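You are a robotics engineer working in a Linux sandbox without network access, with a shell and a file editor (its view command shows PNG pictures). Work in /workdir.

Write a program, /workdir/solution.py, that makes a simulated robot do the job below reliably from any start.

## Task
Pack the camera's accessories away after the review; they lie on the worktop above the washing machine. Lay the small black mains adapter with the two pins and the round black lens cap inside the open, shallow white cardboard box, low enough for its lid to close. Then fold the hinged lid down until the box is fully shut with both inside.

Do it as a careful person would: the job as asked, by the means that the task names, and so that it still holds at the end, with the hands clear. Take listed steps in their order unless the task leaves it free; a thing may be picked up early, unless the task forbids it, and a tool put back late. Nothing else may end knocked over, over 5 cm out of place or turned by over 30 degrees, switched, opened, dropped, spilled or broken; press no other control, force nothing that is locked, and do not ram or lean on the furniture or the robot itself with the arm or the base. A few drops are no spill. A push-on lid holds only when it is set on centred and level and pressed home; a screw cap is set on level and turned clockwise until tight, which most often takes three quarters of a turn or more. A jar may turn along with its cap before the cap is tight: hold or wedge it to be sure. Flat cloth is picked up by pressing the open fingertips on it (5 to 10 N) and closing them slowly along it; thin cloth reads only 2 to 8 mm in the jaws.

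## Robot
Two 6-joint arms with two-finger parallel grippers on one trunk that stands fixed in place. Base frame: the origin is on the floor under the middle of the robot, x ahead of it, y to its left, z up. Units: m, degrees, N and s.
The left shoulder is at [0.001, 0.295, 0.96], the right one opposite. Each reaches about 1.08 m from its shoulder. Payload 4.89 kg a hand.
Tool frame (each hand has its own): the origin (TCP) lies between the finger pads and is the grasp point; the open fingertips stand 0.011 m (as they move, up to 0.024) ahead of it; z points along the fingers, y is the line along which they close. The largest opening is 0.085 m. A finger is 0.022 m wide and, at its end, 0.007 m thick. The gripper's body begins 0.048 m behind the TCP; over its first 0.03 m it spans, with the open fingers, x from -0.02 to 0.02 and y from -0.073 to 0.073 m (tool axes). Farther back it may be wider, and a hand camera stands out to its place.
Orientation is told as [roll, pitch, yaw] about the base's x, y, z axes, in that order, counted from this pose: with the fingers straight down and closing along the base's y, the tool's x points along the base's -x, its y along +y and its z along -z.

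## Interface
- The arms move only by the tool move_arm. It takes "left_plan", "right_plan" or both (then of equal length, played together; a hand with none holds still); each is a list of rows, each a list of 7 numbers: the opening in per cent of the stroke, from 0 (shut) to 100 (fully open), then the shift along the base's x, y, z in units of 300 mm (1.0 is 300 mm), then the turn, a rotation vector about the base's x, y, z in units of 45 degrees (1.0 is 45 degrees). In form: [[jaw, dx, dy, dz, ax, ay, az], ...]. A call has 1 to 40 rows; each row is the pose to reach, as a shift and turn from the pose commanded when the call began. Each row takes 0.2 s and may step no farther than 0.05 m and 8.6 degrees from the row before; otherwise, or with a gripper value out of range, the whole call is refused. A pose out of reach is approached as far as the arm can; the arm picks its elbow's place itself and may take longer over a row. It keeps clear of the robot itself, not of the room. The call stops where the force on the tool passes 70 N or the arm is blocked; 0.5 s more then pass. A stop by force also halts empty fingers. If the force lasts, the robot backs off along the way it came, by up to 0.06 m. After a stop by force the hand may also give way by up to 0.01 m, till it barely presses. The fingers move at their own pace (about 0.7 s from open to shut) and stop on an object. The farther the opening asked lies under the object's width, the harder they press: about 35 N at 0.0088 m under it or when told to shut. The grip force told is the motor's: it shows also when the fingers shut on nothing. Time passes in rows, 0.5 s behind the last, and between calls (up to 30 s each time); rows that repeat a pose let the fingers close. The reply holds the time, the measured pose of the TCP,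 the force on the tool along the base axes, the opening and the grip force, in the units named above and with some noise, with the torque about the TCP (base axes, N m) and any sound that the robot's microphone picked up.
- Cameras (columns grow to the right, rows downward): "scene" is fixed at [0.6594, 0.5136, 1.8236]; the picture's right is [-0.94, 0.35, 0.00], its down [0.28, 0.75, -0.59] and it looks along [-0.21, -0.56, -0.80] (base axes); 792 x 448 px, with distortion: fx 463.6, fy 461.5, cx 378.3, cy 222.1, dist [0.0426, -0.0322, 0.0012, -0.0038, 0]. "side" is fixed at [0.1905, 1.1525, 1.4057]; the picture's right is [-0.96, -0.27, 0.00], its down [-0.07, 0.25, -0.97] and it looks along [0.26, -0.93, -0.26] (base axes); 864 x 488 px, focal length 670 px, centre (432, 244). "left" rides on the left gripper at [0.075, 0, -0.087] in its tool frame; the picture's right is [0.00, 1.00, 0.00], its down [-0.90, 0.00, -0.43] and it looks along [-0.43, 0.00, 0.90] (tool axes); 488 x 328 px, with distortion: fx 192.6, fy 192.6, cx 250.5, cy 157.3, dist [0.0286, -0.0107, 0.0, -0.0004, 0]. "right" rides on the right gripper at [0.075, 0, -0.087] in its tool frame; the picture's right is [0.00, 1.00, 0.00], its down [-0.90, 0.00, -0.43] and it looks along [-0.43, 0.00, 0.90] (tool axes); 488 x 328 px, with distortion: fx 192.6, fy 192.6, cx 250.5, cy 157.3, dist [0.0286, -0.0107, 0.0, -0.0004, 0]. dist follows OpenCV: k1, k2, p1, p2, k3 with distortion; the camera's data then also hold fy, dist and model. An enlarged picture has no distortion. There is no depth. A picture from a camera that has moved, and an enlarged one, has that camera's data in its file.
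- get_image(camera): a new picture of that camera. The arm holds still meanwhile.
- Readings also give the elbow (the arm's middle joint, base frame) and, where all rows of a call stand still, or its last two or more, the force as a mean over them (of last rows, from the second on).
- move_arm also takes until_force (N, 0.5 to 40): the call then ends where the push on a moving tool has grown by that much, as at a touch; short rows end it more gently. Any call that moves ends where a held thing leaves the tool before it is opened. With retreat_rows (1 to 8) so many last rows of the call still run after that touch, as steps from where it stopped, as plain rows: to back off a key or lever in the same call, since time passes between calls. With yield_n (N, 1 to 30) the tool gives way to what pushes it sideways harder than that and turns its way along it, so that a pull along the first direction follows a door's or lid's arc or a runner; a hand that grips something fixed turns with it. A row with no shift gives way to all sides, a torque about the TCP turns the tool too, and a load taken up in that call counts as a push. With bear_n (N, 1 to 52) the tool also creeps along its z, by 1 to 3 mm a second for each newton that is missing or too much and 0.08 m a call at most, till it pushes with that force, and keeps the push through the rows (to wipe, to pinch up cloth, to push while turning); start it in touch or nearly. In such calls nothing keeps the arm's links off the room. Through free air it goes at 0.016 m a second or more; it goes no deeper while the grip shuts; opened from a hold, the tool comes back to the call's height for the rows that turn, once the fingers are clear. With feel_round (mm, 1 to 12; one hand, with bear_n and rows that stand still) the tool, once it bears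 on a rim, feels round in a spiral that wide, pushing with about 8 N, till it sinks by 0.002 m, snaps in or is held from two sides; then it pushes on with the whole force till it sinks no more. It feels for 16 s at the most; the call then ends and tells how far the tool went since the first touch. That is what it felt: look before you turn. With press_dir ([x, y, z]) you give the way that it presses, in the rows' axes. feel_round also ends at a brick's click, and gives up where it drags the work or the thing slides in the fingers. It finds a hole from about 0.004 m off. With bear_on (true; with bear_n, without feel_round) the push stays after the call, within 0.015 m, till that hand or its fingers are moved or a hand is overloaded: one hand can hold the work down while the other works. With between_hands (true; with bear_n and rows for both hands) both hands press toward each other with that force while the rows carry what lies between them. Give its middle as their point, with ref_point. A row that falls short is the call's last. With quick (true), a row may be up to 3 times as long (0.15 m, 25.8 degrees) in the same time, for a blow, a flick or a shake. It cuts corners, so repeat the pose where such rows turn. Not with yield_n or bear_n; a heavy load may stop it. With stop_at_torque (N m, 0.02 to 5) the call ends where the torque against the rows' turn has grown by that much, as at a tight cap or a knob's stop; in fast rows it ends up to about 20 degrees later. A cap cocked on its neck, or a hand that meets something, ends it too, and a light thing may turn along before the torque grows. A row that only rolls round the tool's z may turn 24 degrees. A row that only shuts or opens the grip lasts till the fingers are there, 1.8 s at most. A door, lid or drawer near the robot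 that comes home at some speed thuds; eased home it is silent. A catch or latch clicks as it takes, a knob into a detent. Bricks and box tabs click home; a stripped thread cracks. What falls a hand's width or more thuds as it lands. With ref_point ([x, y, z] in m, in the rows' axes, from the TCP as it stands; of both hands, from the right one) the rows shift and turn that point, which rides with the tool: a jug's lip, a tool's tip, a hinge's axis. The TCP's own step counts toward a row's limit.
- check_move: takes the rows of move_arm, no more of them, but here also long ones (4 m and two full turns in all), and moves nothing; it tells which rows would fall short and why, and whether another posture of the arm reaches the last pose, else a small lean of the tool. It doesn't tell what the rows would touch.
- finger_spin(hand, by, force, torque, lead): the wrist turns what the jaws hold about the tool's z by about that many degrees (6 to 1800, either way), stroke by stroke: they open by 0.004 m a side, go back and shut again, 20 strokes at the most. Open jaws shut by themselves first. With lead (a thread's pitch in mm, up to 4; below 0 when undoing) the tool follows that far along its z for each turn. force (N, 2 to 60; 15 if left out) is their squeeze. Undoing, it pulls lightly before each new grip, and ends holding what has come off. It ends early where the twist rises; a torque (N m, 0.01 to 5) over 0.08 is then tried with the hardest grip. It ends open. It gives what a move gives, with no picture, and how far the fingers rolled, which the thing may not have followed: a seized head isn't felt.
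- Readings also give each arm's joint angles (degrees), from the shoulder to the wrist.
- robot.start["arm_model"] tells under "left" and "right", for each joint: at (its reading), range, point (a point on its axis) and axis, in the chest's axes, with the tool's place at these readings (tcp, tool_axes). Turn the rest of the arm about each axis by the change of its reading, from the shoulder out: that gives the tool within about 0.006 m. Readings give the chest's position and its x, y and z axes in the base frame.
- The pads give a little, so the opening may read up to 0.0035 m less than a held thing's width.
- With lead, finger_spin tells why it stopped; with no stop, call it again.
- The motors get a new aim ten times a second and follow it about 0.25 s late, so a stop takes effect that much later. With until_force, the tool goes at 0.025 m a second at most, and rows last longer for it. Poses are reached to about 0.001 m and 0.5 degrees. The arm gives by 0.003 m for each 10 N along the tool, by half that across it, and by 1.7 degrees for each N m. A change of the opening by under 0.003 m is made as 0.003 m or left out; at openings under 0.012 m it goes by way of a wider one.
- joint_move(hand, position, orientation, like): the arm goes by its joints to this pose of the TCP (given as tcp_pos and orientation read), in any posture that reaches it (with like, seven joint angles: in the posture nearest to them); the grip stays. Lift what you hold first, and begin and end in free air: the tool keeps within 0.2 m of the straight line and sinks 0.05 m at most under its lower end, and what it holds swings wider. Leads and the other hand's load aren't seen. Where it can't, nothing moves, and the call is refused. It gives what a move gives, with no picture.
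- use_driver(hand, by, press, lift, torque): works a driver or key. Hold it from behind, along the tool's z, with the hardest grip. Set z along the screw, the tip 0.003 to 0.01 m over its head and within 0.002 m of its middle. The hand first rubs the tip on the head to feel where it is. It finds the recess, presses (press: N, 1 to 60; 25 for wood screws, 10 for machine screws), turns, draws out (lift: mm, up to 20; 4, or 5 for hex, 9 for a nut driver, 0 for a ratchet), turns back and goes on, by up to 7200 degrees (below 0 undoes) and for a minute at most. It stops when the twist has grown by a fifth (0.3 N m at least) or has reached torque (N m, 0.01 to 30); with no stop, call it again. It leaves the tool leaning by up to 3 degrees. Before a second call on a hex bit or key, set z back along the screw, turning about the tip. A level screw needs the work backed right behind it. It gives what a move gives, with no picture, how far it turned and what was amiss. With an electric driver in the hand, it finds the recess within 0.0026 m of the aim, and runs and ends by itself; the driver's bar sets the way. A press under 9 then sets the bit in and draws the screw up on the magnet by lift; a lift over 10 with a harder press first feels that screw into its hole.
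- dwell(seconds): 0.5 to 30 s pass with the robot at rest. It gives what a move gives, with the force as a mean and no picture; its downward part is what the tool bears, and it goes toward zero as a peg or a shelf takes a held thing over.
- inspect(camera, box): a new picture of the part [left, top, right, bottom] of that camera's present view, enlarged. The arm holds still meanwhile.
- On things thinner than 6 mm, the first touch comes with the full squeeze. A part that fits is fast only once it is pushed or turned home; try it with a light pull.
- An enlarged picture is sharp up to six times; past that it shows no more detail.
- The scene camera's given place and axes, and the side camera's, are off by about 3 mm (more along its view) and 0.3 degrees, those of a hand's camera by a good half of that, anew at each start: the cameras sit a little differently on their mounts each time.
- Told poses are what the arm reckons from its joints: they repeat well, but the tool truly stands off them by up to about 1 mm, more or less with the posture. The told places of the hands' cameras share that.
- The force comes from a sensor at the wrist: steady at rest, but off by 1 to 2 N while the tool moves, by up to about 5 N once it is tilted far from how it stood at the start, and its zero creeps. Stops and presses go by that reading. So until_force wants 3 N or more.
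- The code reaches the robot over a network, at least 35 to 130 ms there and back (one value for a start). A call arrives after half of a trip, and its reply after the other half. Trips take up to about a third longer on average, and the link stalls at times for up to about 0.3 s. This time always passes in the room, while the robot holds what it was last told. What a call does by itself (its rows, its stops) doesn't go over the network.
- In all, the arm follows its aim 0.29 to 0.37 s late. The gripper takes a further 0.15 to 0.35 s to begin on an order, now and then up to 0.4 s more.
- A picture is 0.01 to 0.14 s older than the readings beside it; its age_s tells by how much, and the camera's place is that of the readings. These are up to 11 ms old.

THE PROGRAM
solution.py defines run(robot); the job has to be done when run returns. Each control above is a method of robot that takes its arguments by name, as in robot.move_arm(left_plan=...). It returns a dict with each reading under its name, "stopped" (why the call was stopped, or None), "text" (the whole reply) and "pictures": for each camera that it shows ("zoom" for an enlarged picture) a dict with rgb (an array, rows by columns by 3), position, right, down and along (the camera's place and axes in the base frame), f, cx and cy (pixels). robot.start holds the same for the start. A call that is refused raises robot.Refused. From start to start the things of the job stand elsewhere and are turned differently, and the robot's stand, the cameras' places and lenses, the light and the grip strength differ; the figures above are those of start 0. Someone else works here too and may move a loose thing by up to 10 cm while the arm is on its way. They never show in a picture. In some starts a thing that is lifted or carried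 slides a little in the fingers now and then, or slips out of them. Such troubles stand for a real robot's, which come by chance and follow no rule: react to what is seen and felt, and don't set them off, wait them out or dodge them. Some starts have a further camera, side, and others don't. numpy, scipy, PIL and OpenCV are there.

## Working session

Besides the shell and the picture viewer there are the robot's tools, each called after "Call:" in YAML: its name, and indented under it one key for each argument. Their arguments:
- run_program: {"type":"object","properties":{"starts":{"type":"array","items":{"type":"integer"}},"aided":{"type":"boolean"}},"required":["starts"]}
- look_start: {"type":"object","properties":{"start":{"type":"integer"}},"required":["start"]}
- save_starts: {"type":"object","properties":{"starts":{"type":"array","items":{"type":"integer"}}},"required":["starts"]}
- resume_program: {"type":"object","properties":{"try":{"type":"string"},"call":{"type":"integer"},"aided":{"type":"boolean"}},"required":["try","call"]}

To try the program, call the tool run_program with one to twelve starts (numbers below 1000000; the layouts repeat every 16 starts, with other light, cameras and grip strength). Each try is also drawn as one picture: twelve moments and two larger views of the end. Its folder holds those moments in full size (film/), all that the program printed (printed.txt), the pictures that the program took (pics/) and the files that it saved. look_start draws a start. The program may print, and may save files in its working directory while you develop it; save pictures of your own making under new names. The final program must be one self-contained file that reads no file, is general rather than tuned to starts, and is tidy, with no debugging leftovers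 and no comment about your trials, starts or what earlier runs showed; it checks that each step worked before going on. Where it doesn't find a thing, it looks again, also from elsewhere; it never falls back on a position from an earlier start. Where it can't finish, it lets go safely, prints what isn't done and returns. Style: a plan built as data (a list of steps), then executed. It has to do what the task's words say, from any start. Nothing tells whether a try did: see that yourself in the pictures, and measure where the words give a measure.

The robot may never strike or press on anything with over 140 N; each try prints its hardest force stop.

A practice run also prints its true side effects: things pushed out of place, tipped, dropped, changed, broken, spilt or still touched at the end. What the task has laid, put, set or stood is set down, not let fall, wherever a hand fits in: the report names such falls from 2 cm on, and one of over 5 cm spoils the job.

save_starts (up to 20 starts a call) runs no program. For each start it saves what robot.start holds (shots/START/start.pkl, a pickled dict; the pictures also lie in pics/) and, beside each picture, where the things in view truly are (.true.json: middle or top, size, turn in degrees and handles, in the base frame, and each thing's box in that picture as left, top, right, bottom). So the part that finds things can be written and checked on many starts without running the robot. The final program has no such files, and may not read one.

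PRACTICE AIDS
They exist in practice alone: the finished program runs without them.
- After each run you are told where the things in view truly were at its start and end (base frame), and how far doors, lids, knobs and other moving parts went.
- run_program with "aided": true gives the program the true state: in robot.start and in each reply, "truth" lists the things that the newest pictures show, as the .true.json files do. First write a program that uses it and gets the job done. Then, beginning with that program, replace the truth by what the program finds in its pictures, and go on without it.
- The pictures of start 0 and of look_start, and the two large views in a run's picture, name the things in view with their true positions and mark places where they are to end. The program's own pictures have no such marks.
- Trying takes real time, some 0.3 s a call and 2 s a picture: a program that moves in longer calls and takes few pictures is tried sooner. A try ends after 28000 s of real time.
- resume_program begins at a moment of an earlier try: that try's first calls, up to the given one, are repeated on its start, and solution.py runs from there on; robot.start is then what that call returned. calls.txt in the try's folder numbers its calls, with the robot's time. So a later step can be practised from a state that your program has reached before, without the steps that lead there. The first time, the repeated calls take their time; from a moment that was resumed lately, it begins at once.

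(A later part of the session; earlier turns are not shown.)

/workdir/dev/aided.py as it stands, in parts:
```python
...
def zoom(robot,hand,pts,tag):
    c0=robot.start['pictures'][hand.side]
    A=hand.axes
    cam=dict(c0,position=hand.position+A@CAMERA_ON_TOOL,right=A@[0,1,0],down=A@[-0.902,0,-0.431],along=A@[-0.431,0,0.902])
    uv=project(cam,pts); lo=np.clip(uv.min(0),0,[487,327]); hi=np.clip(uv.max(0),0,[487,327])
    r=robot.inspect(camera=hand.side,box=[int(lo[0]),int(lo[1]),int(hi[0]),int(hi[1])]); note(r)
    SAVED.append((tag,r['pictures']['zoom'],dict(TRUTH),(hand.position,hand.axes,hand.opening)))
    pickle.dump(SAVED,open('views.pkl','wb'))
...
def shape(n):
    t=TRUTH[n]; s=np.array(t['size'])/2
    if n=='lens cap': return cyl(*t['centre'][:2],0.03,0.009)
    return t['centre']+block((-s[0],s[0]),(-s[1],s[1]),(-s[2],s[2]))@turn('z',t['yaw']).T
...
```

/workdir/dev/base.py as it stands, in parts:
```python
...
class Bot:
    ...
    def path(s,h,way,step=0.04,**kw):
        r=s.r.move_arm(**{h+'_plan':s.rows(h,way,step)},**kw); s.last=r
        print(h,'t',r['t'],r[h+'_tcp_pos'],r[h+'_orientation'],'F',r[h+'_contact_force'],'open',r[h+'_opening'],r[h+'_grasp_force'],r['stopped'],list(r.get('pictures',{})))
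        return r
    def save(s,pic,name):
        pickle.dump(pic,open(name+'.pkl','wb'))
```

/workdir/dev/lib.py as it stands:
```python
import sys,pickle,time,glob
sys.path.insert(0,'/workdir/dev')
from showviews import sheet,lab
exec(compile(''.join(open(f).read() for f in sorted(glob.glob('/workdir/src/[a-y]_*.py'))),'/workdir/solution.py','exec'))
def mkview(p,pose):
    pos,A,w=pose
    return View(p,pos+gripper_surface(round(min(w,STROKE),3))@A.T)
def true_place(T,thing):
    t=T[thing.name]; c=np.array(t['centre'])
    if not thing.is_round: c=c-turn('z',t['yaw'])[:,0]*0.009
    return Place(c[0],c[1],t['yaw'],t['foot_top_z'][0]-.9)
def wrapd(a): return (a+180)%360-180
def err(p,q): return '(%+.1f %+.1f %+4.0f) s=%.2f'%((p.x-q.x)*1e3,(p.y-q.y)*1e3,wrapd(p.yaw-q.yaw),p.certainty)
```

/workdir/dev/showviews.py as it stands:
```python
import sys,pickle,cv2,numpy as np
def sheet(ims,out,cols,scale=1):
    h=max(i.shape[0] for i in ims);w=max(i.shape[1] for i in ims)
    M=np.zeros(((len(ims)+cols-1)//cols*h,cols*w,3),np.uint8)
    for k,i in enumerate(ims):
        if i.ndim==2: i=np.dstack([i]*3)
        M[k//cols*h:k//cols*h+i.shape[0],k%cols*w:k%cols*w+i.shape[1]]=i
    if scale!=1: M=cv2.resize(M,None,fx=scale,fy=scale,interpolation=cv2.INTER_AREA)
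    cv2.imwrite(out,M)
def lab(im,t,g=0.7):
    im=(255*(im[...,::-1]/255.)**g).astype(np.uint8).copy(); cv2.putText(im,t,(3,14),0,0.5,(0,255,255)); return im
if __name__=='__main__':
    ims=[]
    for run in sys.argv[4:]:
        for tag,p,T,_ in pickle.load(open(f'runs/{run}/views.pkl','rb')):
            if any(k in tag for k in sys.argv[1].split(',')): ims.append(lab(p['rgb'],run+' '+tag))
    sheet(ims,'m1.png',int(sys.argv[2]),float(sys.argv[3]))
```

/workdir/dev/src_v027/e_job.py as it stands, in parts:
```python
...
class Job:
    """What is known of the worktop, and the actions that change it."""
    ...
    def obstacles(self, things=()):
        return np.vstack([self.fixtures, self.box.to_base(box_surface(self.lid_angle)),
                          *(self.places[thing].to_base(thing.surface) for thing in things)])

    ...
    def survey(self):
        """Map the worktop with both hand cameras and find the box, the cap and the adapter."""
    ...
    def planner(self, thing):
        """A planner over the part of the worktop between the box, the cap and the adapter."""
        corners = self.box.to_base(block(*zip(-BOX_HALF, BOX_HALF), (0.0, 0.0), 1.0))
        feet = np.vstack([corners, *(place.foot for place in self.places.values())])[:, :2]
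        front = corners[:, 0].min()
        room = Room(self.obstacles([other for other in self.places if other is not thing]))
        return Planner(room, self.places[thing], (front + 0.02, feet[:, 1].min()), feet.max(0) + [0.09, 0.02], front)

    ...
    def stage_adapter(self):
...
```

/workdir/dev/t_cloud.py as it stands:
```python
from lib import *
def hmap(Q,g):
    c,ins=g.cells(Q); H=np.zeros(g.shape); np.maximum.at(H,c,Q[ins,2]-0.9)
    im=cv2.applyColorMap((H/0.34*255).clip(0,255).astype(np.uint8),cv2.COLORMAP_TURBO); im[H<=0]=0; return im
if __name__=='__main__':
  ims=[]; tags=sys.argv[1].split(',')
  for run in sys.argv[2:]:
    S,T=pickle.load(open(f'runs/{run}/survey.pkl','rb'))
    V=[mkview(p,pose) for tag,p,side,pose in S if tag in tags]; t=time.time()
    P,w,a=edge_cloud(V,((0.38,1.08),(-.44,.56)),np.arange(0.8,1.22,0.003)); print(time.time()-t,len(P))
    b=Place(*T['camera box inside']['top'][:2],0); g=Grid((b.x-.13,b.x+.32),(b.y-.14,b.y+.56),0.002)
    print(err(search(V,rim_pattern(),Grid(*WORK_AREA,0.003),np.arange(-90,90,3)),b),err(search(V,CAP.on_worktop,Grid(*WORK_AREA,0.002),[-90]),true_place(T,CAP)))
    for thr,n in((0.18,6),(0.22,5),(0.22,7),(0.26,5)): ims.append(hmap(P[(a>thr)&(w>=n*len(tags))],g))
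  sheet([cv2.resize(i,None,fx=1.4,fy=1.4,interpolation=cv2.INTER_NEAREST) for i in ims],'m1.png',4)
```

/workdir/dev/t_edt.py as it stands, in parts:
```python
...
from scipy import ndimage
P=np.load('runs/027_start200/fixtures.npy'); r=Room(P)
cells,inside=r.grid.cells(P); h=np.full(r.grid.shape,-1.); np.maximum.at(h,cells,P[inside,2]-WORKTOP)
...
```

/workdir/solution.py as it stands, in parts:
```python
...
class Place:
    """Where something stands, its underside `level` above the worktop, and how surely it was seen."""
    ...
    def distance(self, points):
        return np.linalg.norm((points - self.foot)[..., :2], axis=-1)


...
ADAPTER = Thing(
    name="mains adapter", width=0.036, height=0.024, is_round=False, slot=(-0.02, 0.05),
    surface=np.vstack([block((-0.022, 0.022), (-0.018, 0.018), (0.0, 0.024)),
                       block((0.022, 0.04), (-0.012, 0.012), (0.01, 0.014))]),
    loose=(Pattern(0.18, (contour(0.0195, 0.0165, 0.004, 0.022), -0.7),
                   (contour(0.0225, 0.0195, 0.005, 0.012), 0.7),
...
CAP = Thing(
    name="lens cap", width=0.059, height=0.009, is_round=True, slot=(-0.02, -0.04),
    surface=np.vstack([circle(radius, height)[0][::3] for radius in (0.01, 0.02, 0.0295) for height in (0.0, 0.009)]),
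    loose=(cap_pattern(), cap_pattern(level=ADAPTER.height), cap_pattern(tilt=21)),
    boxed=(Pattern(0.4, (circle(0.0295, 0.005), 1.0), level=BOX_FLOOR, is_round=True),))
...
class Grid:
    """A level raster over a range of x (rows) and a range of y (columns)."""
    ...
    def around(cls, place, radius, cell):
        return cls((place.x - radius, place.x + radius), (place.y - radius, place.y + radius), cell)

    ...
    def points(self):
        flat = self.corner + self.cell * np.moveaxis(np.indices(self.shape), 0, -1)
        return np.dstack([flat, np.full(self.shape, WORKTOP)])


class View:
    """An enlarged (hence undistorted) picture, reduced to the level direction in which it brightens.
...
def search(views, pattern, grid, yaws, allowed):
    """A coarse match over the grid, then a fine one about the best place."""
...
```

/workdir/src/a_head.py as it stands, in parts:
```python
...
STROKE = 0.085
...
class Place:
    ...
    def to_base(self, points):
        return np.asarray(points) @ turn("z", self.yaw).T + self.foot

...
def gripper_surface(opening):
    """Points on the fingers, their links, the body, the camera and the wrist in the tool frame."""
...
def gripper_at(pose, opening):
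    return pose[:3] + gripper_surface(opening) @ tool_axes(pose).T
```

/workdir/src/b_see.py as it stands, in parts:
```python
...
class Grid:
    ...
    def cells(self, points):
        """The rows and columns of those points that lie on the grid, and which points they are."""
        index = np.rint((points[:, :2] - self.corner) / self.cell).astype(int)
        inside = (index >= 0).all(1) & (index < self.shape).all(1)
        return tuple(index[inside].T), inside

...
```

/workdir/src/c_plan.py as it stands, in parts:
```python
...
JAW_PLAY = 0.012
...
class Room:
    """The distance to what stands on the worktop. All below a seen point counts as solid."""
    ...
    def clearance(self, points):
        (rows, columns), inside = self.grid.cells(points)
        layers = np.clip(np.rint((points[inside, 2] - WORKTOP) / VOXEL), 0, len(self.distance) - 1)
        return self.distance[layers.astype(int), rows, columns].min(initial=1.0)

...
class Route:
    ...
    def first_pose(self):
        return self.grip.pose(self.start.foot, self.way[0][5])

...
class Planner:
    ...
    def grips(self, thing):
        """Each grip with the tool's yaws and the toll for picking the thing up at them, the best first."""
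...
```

View /workdir/runs/030_start341/film.png

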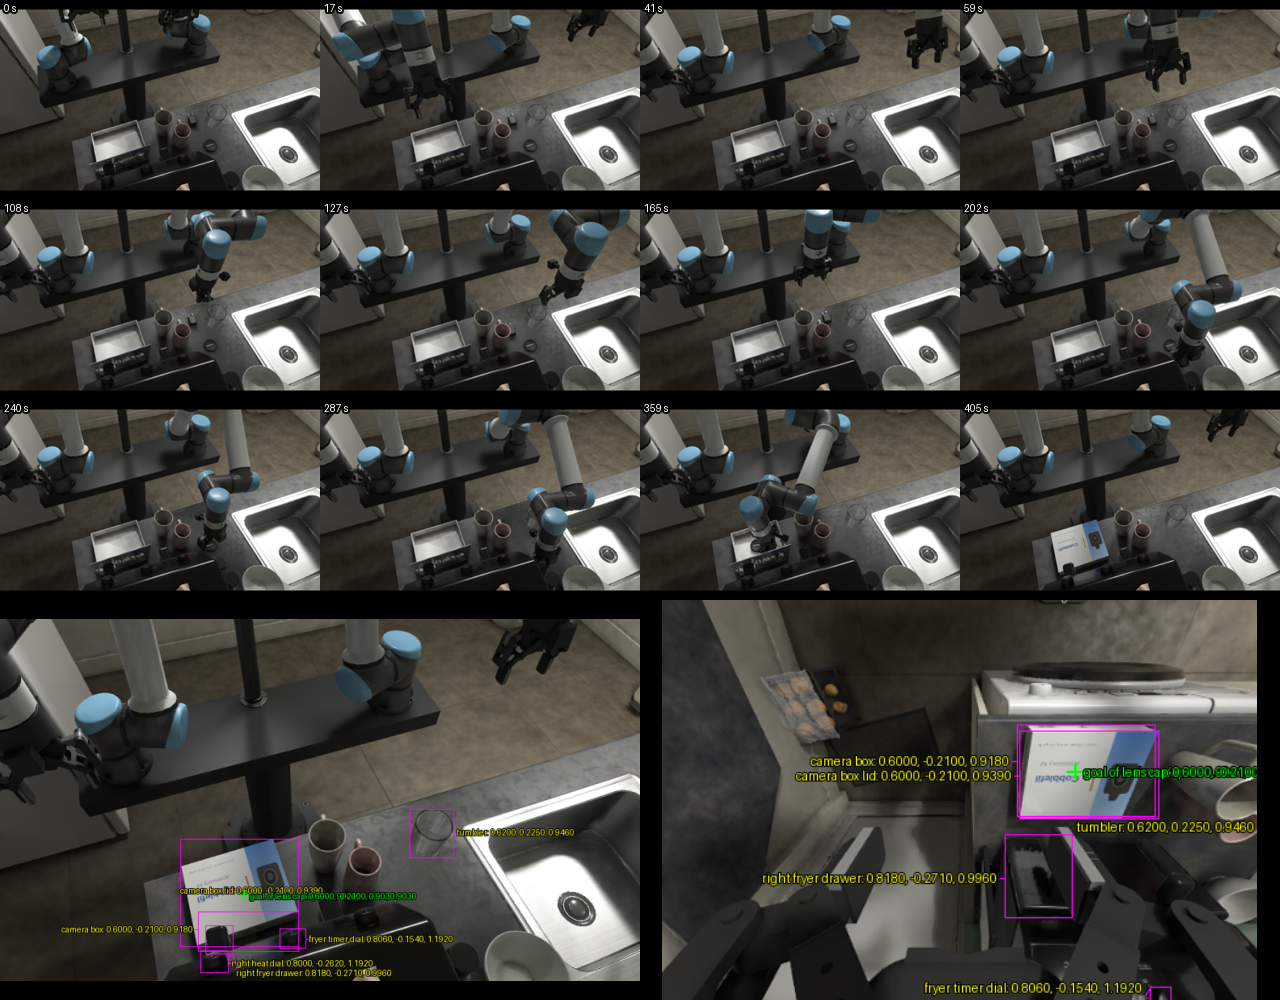

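```bash
cd /workdir; cat > dev/t_retry.py <<'EOF'
from lib import *
import json,os
def load(f):
    p=json.load(open(f[:-4]+'.json')); p['rgb']=cv2.imread(f)[...,::-1]; return p
for s,c0,groups in ((336,(.518,.28),(1,4)),(337,(.76,.367),(1,4)),(342,(.781,.335),(1,4)),(341,(.579,.138),(1,4))):
    fs=sorted(glob.glob(f'runs/030_start{s}/pics/*zoom.png')); out=[]
    for g in groups:
        views=[View(load(f),np.zeros((0,3))) for f in fs[36+3*g:39+3*g]]
        c=Place(*c0,0); grid=Grid.around(c,.18,.0015); pat=ADAPTER.loose[0]
        out.append(search(views,pat,grid,pat.yaws,c.distance(grid.points())<.125))
    print(s,*['(%.3f %.3f c%.1f)'%(p.x,p.y,p.certainty) for p in out],'shift %.0f mm'%(1e3*out[0].distance(out[1].foot)))
EOF
python dev/t_retry.py; sed -n 1,25p solution.py; grep -n '#' solution.py | grep -v -- '-----' | cut -c1-150
```

```text
336 (0.517 0.268 c1.8) (0.567 0.334 c1.9) shift 82 mm
337 (0.751 0.369 c1.9) (0.836 0.381 c1.7) shift 85 mm
342 (0.787 0.339 c1.8) (0.867 0.286 c1.6) shift 95 mm
341 (0.585 0.137 c1.9) (0.629 0.107 c1.3) shift 54 mm
"""Pack a mains adapter and a lens cap into an open box and fold its lid shut.

Both hand cameras survey the worktop, and the edges in their pictures are triangulated into a
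map of what stands on it. The left hand carries the things along routes planned in that map,
and drags one clear if it lies in a nook. The cap is so thin that the fingertips barely hold it,
so it is first rested on the adapter, where the fingers can reach down past its rim. The right
hand then eases the lid down and feels whether it is shut.

Lengths are in metres, angles in degrees, places in the robot's base frame. A pose is the TCP's
x, y, z, roll, pitch and yaw.
"""
from collections import Counter, namedtuple
from dataclasses import dataclass, replace
from functools import cache, partial, reduce
from itertools import cycle, product
from typing import Callable

import cv2
import numpy as np
from scipy import sparse
from scipy.sparse.csgraph import dijkstra
from scipy.spatial import cKDTree
from scipy.spatial.transform import Rotation

WORKTOP = 0.90
28:BOX_HALF = np.array([0.088, 0.102])  # from the middle to the hinge side, and along the hinge
151:    slot: tuple  # its preferred place in the box
232:BLUR = 0.0027  # as an angle of view
233:PLAIN = 1.4  # a certainty that no partial likeness reaches
388:STRIDE = 2  # voxels between the places of a route
390:LEVELS = (0.014, 0.038, 0.075, 0.17)  # heights at which a thing's underside travels
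395:TURN_LENGTH = 0.04  # the travel that counts the same as one step of yaw
399:OVERHANG = 0.015  # how far the fingertips may reach below a thing that rests on another
412:    ahead = np.sqrt(np.maximum(x ** 2 + y ** 2 - 0.134 ** 2, 0))  # the wrist sits beside the arm's plane
719:        rows = 40 if np.linalg.norm(np.ptp(way, axis=0)[3:]) < 160 else 20  # a rotation vector tells under half a turn
768:                   (0.58, 1.38, 25), (0.52, 1.27, 35), (0.44, 1.40, 25))  # the camera's x and z, and the lean
771:CLOSE_STANDPOINTS = ((-0.13, -0.07), (-0.02, 0.0), (-0.13, 0.07))  # the camera, from the place looked at
772:CRAMPED = 4.0  # the toll of a grip from which on a thing is first dragged clear
773:APART = 0.068  # from this distance on, the cap cannot be leaning on the adapter
774:FIT_PERCH = 3.0  # the highest cost at which the adapter's place will do for resting the cap on it
775:SEARCH_RADII = (0.02, 0.11)  # how far from its last place a thing is looked for, first and then
786:        self.lane_shifts = cycle((0.0, 0.05, -0.05))  # each survey looks from other places than the last
788:        self.stage = Place(0.0, 0.0, 0.0)  # where the adapter was set to bear the cap
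789:        self.fresh = set()  # what has been seen since a hand last touched anything
792:    # -- moving about
810:    # -- looking
903:            place = last  # the cap may be hiding part of it
909:    # -- what holds
926:    # -- carrying
1065:    # -- the lid
1122:    needs: tuple = ()  # what must have been seen since a hand last touched anything
```

Call:
run_program:
  starts: [344,345,346,347]
  aided: false

```text
start 344: the program ran to its end; ended at 471 s after 262 calls; force stops 0; side effects: none; picture: runs/031_start344/film.png
truly, at the start (base frame, m): mains adapter middle [0.536, 0.249, 0.912], turned -56.0 degrees; camera box inside top [0.6, -0.11, 0.903], turned -90.0 degrees; lens cap middle [0.72, 0.26, 0.905], turned -90.0 degrees; camera box lid middle [0.7, -0.111, 1.026], turned to 98.0 degrees (shut 0.0, open 150.0); right heat dial middle [0.8, -0.162, 1.192], turned to 0.0 degrees (shut 0.0, open 300.0); camera box middle [0.6, -0.11, 0.918], turned -90.0 degrees; fryer timer dial middle [0.806, -0.054, 1.192], turned to 0.0 degrees (shut 0.0, open 300.0); guide leaflet middle [0.6, -0.055, 0.904], its own corners [[0.548, -0.023, 0.904], [0.552, -0.093, 0.904], [0.652, -0.087, 0.904], [0.648, -0.018, 0.904]], 100% lying open; right fryer drawer middle [0.818, -0.171, 0.996], slid to 0.0 (shut 0.0, open 0.2); latte mug middle [0.571, 0.093, 0.964], turned 166.0 degrees; left heat dial middle [0.812, 0.054, 1.192], turned to 0.0 degrees (shut 0.0, open 300.0); crumpled wrapper middle [0.942, -0.178, 1.251], its own corners [[0.882, -0.1, 1.237], [0.868, -0.24, 1.239], [0.997, -0.264, 1.236], [1.013, -0.117, 1.234]], 77% lying open
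truly, at the end (base frame, m): mains adapter middle [0.586, -0.058, 0.916], turned 99.0 degrees; camera box inside top [0.6, -0.11, 0.903], turned -90.0 degrees; lens cap middle [0.596, -0.132, 0.908], turned -54.0 degrees; camera box lid middle [0.6, -0.11, 0.939], turned to -0.0 degrees (shut 0.0, open 150.0); tumbler middle [0.62, 0.325, 0.946], turned -90.0 degrees; right heat dial middle [0.8, -0.162, 1.192], turned to 0.0 degrees (shut 0.0, open 300.0); tea mug middle [0.643, 0.142, 0.954], turned 174.0 degrees; latte mug middle [0.571, 0.093, 0.964], turned 166.0 degrees
truly, parts that move: camera box lid turns from 0 (shut) to 150 (open) degrees: 98 at the start, -0 to 98 on the way, -0 at the end; right heat dial turns from 0 (shut) to 300 (open) degrees: 0 at the start, 0 to 0 on the way, 0 at the end; fryer timer dial turns from 0 (shut) to 300 (open) degrees: 0 at the start, 0 to 0 on the way, 0 at the end; right fryer drawer slides from 0 (shut) to 200 (open) mm: 0 at the start, 0 to 0 on the way, 0 at the end; left heat dial turns from 0 (shut) to 300 (open) degrees: 0 at the start, 0 to 0 on the way, 0 at the end; left fryer drawer slides from 0 (shut) to 200 (open) mm: 0 at the start, 0 to 0 on the way, 0 at the end; small cabinet door turns from 0 (shut) to 100 (open) degrees: 0 at the start, 0 to 0 on the way, 0 at the end; tap spout turns from 0 (shut) to 60 (open) degrees: 0 at the start, 0 to 0 on the way, 0 at the end
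Trying to set the adapter in a clear place near the cap: the fingers did not close on the mains adapter.
Trying to rest the cap on the adapter for a deep grip: the lens cap slipped out of the fingers.
Done.

start 345: the program ran to its end; ended at 448 s after 256 calls; force stops 0; side effects: none; picture: runs/031_start345/film.png
truly, at the start (base frame, m): mains adapter middle [0.56, 0.18, 0.912], turned -90.0 degrees; camera box inside top [0.6, -0.16, 0.903], turned -90.0 degrees; lens cap middle [0.72, 0.21, 0.905], turned -90.0 degrees; camera box lid middle [0.7, -0.16, 1.026], turned to 98.0 degrees (shut 0.0, open 150.0); latte mug middle [0.571, 0.043, 0.964], turned 166.0 degrees; tea mug middle [0.641, 0.098, 0.954], turned 167.0 degrees; tumbler middle [0.62, 0.275, 0.946], turned -90.0 degrees; left heat dial middle [0.812, 0.004, 1.192], turned to 0.0 degrees (shut 0.0, open 300.0); guide leaflet middle [0.6, -0.105, 0.904], its own corners [[0.548, -0.073, 0.904], [0.552, -0.143, 0.904], [0.652, -0.137, 0.904], [0.648, -0.067, 0.904]], 100% lying open; fryer timer dial middle [0.806, -0.104, 1.192], turned to 0.0 degrees (shut 0.0, open 300.0); soap drawer middle [0.542, 0.204, 0.791], slid to 0.0 (shut 0.0, open 0.19)
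truly, at the end (base frame, m): mains adapter middle [0.604, -0.104, 0.916], turned 81.0 degrees; camera box inside top [0.6, -0.16, 0.903], turned -90.0 degrees; lens cap middle [0.587, -0.174, 0.908], turned -93.0 degrees; camera box lid middle [0.6, -0.16, 0.939], turned to -0.0 degrees (shut 0.0, open 150.0); tumbler middle [0.62, 0.275, 0.946], turned -90.0 degrees; right heat dial middle [0.801, -0.212, 1.192], turned to 0.0 degrees (shut 0.0, open 300.0); camera box middle [0.6, -0.16, 0.918], turned -90.0 degrees
truly, parts that move: camera box lid turns from 0 (shut) to 150 (open) degrees: 98 at the start, -0 to 98 on the way, -0 at the end; left heat dial turns from 0 (shut) to 300 (open) degrees: 0 at the start, 0 to 0 on the way, 0 at the end; fryer timer dial turns from 0 (shut) to 300 (open) degrees: 0 at the start, 0 to 0 on the way, 0 at the end; soap drawer slides from 0 (shut) to 190 (open) mm: 0 at the start, 0 to 0 on the way, 0 at the end; right heat dial turns from 0 (shut) to 300 (open) degrees: 0 at the start, 0 to 0 on the way, 0 at the end; left fryer drawer slides from 0 (shut) to 200 (open) mm: 0 at the start, 0 to 0 on the way, 0 at the end; right fryer drawer slides from 0 (shut) to 200 (open) mm: 0 at the start, 0 to 0 on the way, 0 at the end; small cabinet door turns from 0 (shut) to 100 (open) degrees: 0 at the start, 0 to 0 on the way, 0 at the end
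Trying to set the adapter in a clear place near the cap: the mains adapter slipped out of the fingers.
Trying to set the adapter in a clear place near the cap: the fingers did not close on the mains adapter.
Done.

start 346: the program ran to its end; ended at 361 s after 188 calls; force stops 0; side effects: none; picture: runs/031_start346/film.png
truly, at the start (base frame, m): mains adapter middle [0.565, 0.27, 0.912], turned -91.0 degrees; camera box inside top [0.65, -0.21, 0.903], turned -90.0 degrees; lens cap middle [0.77, 0.16, 0.905], turned -90.0 degrees; camera box lid middle [0.75, -0.21, 1.026], turned to 98.0 degrees (shut 0.0, open 150.0); latte mug middle [0.621, -0.007, 0.964], turned 166.0 degrees
truly, at the end (base frame, m): mains adapter middle [0.62, -0.161, 0.916], turned -120.0 degrees; camera box inside top [0.65, -0.21, 0.903], turned -90.0 degrees; lens cap middle [0.647, -0.232, 0.908], turned -59.0 degrees; camera box lid middle [0.65, -0.21, 0.939], turned to -0.0 degrees (shut 0.0, open 150.0); right heat dial middle [0.851, -0.262, 1.192], turned to 0.0 degrees (shut 0.0, open 300.0); tumbler middle [0.67, 0.225, 0.946], turned -90.0 degrees; camera box middle [0.65, -0.21, 0.918], turned -90.0 degrees
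truly, parts that move: camera box lid turns from 0 (shut) to 150 (open) degrees: 98 at the start, -0 to 98 on the way, -0 at the end; left heat dial turns from 0 (shut) to 300 (open) degrees: 0 at the start, 0 to 0 on the way, 0 at the end; fryer timer dial turns from 0 (shut) to 300 (open) degrees: 0 at the start, 0 to 0 on the way, 0 at the end; right heat dial turns from 0 (shut) to 300 (open) degrees: 0 at the start, 0 to 0 on the way, 0 at the end; left fryer drawer slides from 0 (shut) to 200 (open) mm: 0 at the start, 0 to 0 on the way, 0 at the end; right fryer drawer slides from 0 (shut) to 200 (open) mm: 0 at the start, 0 to 0 on the way, 0 at the end; washer power button slides from 0 (shut) to 2 (open) mm: -0 at the start, -0 to -0 on the way, -0 at the end; tap spout turns from 0 (shut) to 60 (open) degrees: 0 at the start, 0 to 0 on the way, 0 at the end
Done.

start 347: the program ran to its end; ended at 345 s after 187 calls; force stops 0; side effects: none; picture: runs/031_start347/film.png
truly, at the start (base frame, m): mains adapter middle [0.581, 0.309, 0.912], turned 21.0 degrees; camera box inside top [0.65, -0.16, 0.903], turned -90.0 degrees; lens cap middle [0.77, 0.21, 0.905], turned -90.0 degrees; camera box lid middle [0.75, -0.161, 1.026], turned to 98.0 degrees (shut 0.0, open 150.0); camera box middle [0.65, -0.16, 0.918], turned -90.0 degrees; guide leaflet middle [0.65, -0.105, 0.904], its own corners [[0.598, -0.073, 0.904], [0.602, -0.143, 0.904], [0.702, -0.137, 0.904], [0.698, -0.068, 0.904]], 100% lying open; latte mug middle [0.621, 0.043, 0.964], turned 166.0 degrees; right heat dial middle [0.85, -0.212, 1.192], turned to 0.0 degrees (shut 0.0, open 300.0); fryer timer dial middle [0.856, -0.104, 1.192], turned to 0.0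 degrees (shut 0.0, open 300.0)
truly, at the end (base frame, m): mains adapter middle [0.639, -0.117, 0.916], turned 82.0 degrees; camera box inside top [0.65, -0.16, 0.903], turned -90.0 degrees; lens cap middle [0.647, -0.197, 0.908], turned -89.0 degrees; camera box lid middle [0.65, -0.16, 0.939], turned to -0.0 degrees (shut 0.0, open 150.0); tumbler middle [0.67, 0.275, 0.946], turned -90.0 degrees; right heat dial middle [0.85, -0.212, 1.192], turned to 0.0 degrees (shut 0.0, open 300.0)
truly, parts that move: camera box lid turns from 0 (shut) to 150 (open) degrees: 98 at the start, -0 to 98 on the way, -0 at the end; right heat dial turns from 0 (shut) to 300 (open) degrees: 0 at the start, 0 to 0 on the way, 0 at the end; fryer timer dial turns from 0 (shut) to 300 (open) degrees: 0 at the start, 0 to 0 on the way, 0 at the end; left heat dial turns from 0 (shut) to 300 (open) degrees: 0 at the start, 0 to 0 on the way, 0 at the end; left fryer drawer slides from 0 (shut) to 200 (open) mm: 0 at the start, 0 to 0 on the way, 0 at the end; right fryer drawer slides from 0 (shut) to 200 (open) mm: 0 at the start, 0 to 0 on the way, 0 at the end; program dial turns from 0 (shut) to 324 (open) degrees: 0 at the start, 0 to 0 on the way, 0 at the end; tap spout turns from 0 (shut) to 60 (open) degrees: 0 at the start, 0 to 0 on the way, 0 at the end
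Done.
```

```bash
cd /workdir; cp solution.py dev/solution_v031.py; cat > dev/t_344.py <<'EOF'
from lib import *
import json,os
def load(f):
    p=json.load(open(f[:-4]+'.json')); p['rgb']=cv2.imread(f)[...,::-1]; return p
d='runs/031_start344'; fs=sorted(glob.glob(d+'/pics/*zoom.png')); calls=[l.split() for l in open(d+'/calls.txt') if 'inspect' in l]
ims=[]
for g in range((len(fs)-36)//3):
    ps=[load(f) for f in fs[36+3*g:39+3*g]]; views=[View(p,np.zeros((0,3))) for p in ps]
    c=Place(*(np.array(ps[1]['position'][:2])+[.02,0]),0); grid=Grid.around(c,.17,.0015); out=[]
    for pat in (ADAPTER.loose[0],*CAP.loose[:2]):
        q=search(views,pat,grid,pat.yaws,c.distance(grid.points())<.11); out.append('(%.3f %.3f %.0f c%.1f)'%(q.x,q.y,q.yaw,q.certainty) if q.certainty>1 else '-')
    print(g,'call',calls[36+3*g][0],'t',calls[36+3*g][1],'f',ps[1]['f'],*out)
EOF
python dev/t_344.py;  awk '{d=$2-p; p=$2; printf "%s:%s%.1f\n", $1, substr($4,1,1), d}' runs/031_start344/calls.txt | sed -n '86,200p' | tr '\n' ' '
```

```text
0 call 76 t 90.9 f 597.7 - (0.719 0.260 0 c2.7) -
1 call 82 t 96.6 f 597.7 (0.529 0.256 307 c1.8) - -
2 call 95 t 129.7 f 603.5 - (0.720 0.260 0 c2.7) -
3 call 101 t 135.2 f 598.2 (0.580 0.197 306 c1.5) - -
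4 call 107 t 141.3 f 353.3 (0.580 0.196 306 c1.8) - -
5 call 124 t 182.6 f 663.0 (0.803 0.220 309 c1.7) (0.720 0.260 0 c1.1) -
6 call 130 t 188.5 f 603.0 - (0.720 0.261 0 c2.7) -
7 call 145 t 223.7 f 631.3 (0.803 0.220 310 c1.3) (0.749 0.225 0 c2.3) -
8 call 151 t 230.8 f 360.9 (0.804 0.221 307 c1.3) (0.748 0.225 0 c2.2) -
9 call 157 t 236.5 f 663.0 (0.803 0.220 309 c1.5) (0.749 0.225 0 c1.9) -
10 call 174 t 273.8 f 592.6 - (0.717 0.241 0 c2.7) -
11 call 180 t 279.2 f 656.0 (0.803 0.220 309 c1.6) (0.718 0.239 0 c1.1) -
12 call 197 t 320.1 f 690.3 - - (0.804 0.220 0 c2.2)
13 call 204 t 327.8 f 203.4 - - -
14 call 223 t 376.2 f 203.9 - (0.598 -0.133 0 c1.5) -
15 call 230 t 386.4 f 656.0 (0.803 0.219 309 c1.7) - -
16 call 248 t 433.4 f 203.9 (0.589 -0.066 104 c1.2) (0.599 -0.132 0 c1.6) -
86:i0.1 87:m10.2 88:m7.4 89:m2.7 90:m1.0 91:m1.8 92:m1.7 93:m2.2 94:m2.7 95:i0.0 96:m1.6 97:i0.1 98:m1.6 99:i0.1 100:m2.1 101:i0.0 102:m1.7 103:i0.0 104:m1.7 105:i0.0 106:m2.7 107:i0.0 108:m1.7 109:i0.0 110:m2.0 111:i0.1 112:m8.4 113:m7.4 114:m3.0 115:m1.0 116:m2.4 117:m1.6 118:m2.8 119:m0.9 120:m3.0 121:m1.6 122:m2.1 123:m3.3 124:i0.0 125:m1.5 126:i0.1 127:m1.6 128:i0.0 129:m2.6 130:i0.1 131:m1.6 132:i0.1 133:m1.6 134:i0.1 135:m8.4 136:m7.4 137:m2.9 138:m1.0 139:m2.3 140:m0.9 141:m1.9 142:m2.3 143:m2.0 144:m2.6 145:i0.1 146:m2.2 147:i0.1 148:m1.4 149:i0.1 150:m3.2 151:i0.1 152:m2.3 153:i0.0 154:m1.5 155:i0.1 156:m1.7 157:i0.1 158:m1.4 159:i0.1 160:m1.5 161:i0.0 162:m6.8 163:m7.4 164:m2.9 165:m1.1 166:m2.5 167:m0.9 168:m2.6 169:m1.0 170:m3.9 171:m1.6 172:m2.2 173:m1.4 174:i0.0 175:m1.7 176:i0.0 177:m1.6 178:i0.1 179:m1.9 180:i0.1 181:m1.5 182:i0.0 183:m1.4 184:i0.1 185:m9.4 186:m7.5 187:m2.9 188:m0.9 189:m2.3 190:m1.0 191:m2.0 192:m0.9 193:m3.9 194:m1.6 195:m2.0 196:m3.4 197:i0.1 198:m1.4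 199:i0.1 200:m1.6 
```

View /workdir/runs/031_start344/film.png

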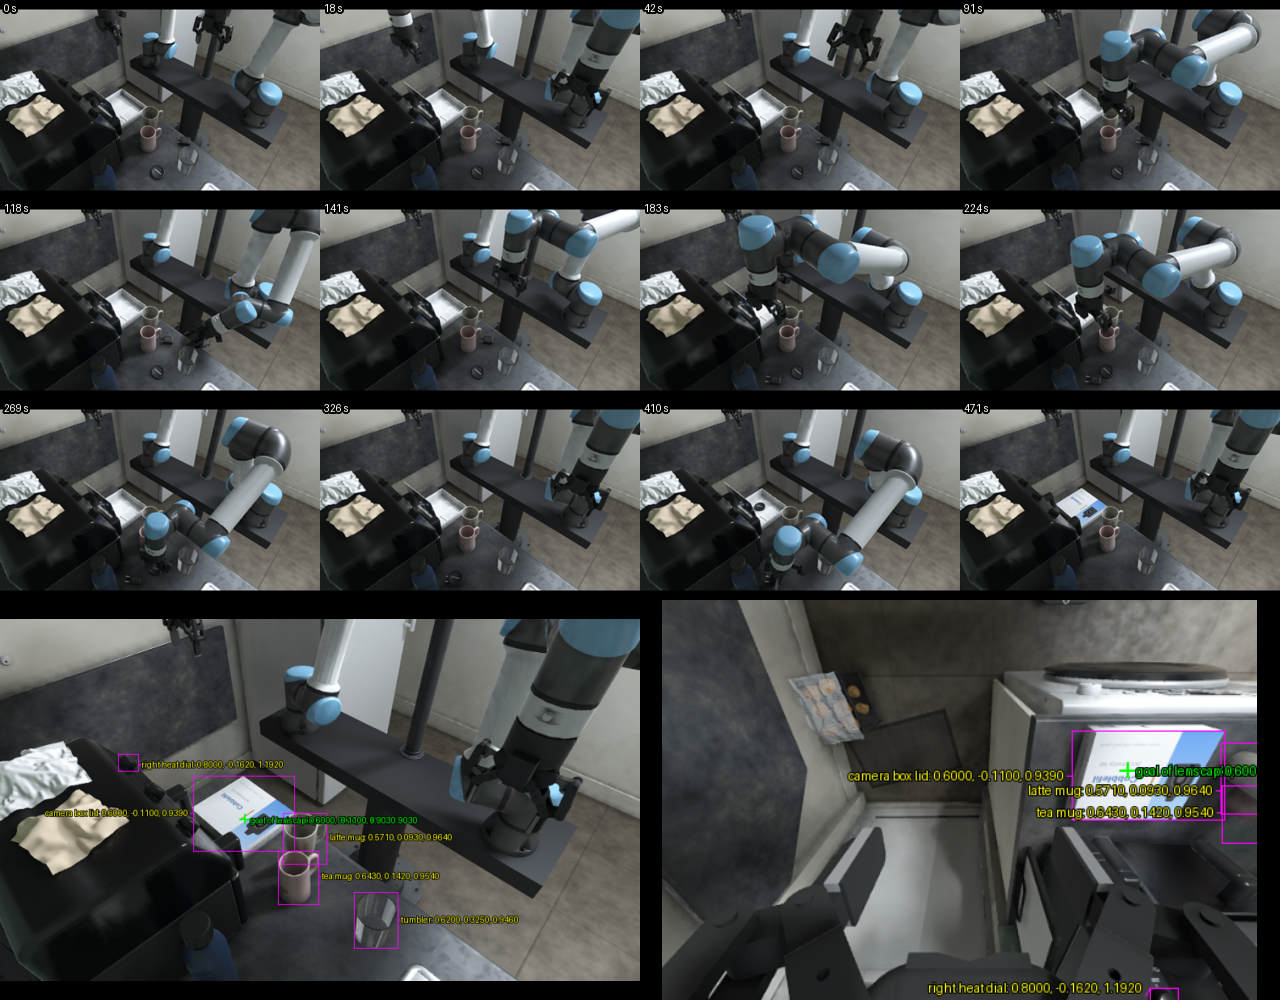

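```bash
cd /workdir; cat > dev/t_344b.py <<'EOF'
from lib import *
import json,os
from t_cloud import hmap
d='runs/031_start344'
fr=sorted(glob.glob(d+'/film/*.png')); ims=[]
for i in (2,5,6,9):
    im=cv2.imread(fr[i]); h,w=im.shape[:2]; c=im[int(h*.5):int(h*.9),int(w*.39):int(w*.62)]
    c=cv2.resize(np.clip(c*1.8,0,255).astype(np.uint8),(330,330),interpolation=cv2.INTER_CUBIC); cv2.putText(c,os.path.basename(fr[i]),(3,14),0,.5,(0,255,255)); ims.append(c)
def load(f):
    p=json.load(open(f[:-4]+'.json')); p['rgb']=cv2.imread(f)[...,::-1]; return p
def view(p):
    C=np.array([p['right'],p['down'],p['along']]); A=(np.array([[0,1,0],[-.9035,0,-.4286],[-.4286,0,.9035]]).T@C).T
    return View(p,np.array(p['position'])-A@[.075,0,-.087]+gripper_surface(STROKE)@A.T)
class H:
    side='left'
    def view(s,part): return next(it)
    def viewpoint(s,*a): return np.array([.4,0,1.3,0,0,0.])
it=iter([view(load(f)) for f in sorted(glob.glob(d+'/pics/*zoom.png'))[:36]])
j=Job.__new__(Job); j.left=j.right=H(); j.places={}; j.fresh=set(); j.lane_shifts=cycle((0,)); j.travel=j.make_room_for=lambda*a:None
j.survey(); np.save(d+'/fixtures.npy',j.fixtures); pickle.dump((j.box.x,j.box.y,j.box.yaw,j.lid_angle),open(d+'/box.pkl','wb')); print(j.box,j.places.values())
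j.places[ADAPTER]=Place(.580,.196,306); j.places[CAP]=Place(.72,.26,0)
g=Grid((.5,.83),(.04,.37),.001); im=np.zeros((*g.shape,3),np.uint8)
P=j.fixtures[np.argsort(j.fixtures[:,2])]; cells,ins=g.cells(P); im[cells]=cv2.applyColorMap(np.clip((P[ins,2]-.9)/.14*255,0,255).astype(np.uint8)[:,None],cv2.COLORMAP_JET)[:,0]
def carry(r):
    room=Room(j.obstacles()); print('lean',r.grip.lean,'twist',r.grip.twist,'toll',j.planner(ADAPTER).grips(ADAPTER)[0].tolls.min())
    print('first',r.first_pose.round(3),room.clearance(gripper_at(r.first_pose,r.grip.width+JAW_PLAY)))
    for p in r.way[:9]: print(p.round(3),'%.0f'%(1e3*room.clearance(gripper_at(p,r.grip.width))))
    B=gripper_at(r.first_pose,r.grip.width+JAW_PLAY); im[g.cells(B[B[:,2]<1.0])[0]]=(255,255,255)
    for p in r.way: im[g.cells(p[None,:3])[0]]=(255,0,255)
j.carry=carry; j.stage_adapter()
im[g.cells(j.places[ADAPTER].to_base(ADAPTER.surface))[0]]=(0,255,255)
ims.append(im[:330,:330]); ims.append(cv2.resize(np.clip(cv2.imread(sorted(glob.glob(d+'/pics/*zoom.png'))[36+13])*1.6,0,255).astype(np.uint8),(330,330)))
cv2.imwrite('s344.png',np.vstack([np.hstack(ims[:3]),np.hstack(ims[3:])]))
EOF
python dev/t_344b.py
```

```text
Place(x=np.float64(0.5997069237325892), y=np.float64(-0.10889307626741077), yaw=np.float64(0.0), level=0.0, certainty=1.5546393394470215) dict_values([Place(x=np.float64(0.7189), y=np.float64(0.2603000000000001), yaw=np.float64(0.0), level=0.0, certainty=1.9723725318908691), Place(x=np.float64(0.5300559674640078), y=np.float64(0.2573559674640079), yaw=np.float64(304.0), level=0.0, certainty=1.5724833011627197)])
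lean 10 twist 0 toll 0.6732824611663819
first [  0.579   0.198   0.926   0.    -10.    -54.   ] 0.01496663
[  0.579   0.198   1.096   0.    -10.    -54.   ] 66
[  0.619   0.222   1.096   0.    -10.    -54.   ] 77
[  0.659   0.246   1.096   0.    -10.    -54.   ] 79
[  0.659   0.246   1.096   0.    -10.    -54.   ] 79
[  0.687   0.241   1.065   0.    -10.    -54.   ] 51
[  0.716   0.236   1.034   0.    -10.    -54.   ] 40
[  0.745   0.232   1.003   0.    -10.    -54.   ] 36
[  0.774   0.227   0.971   0.    -10.    -54.   ] 47
[  0.803   0.222   0.94    0.    -10.    -54.   ] 29
```

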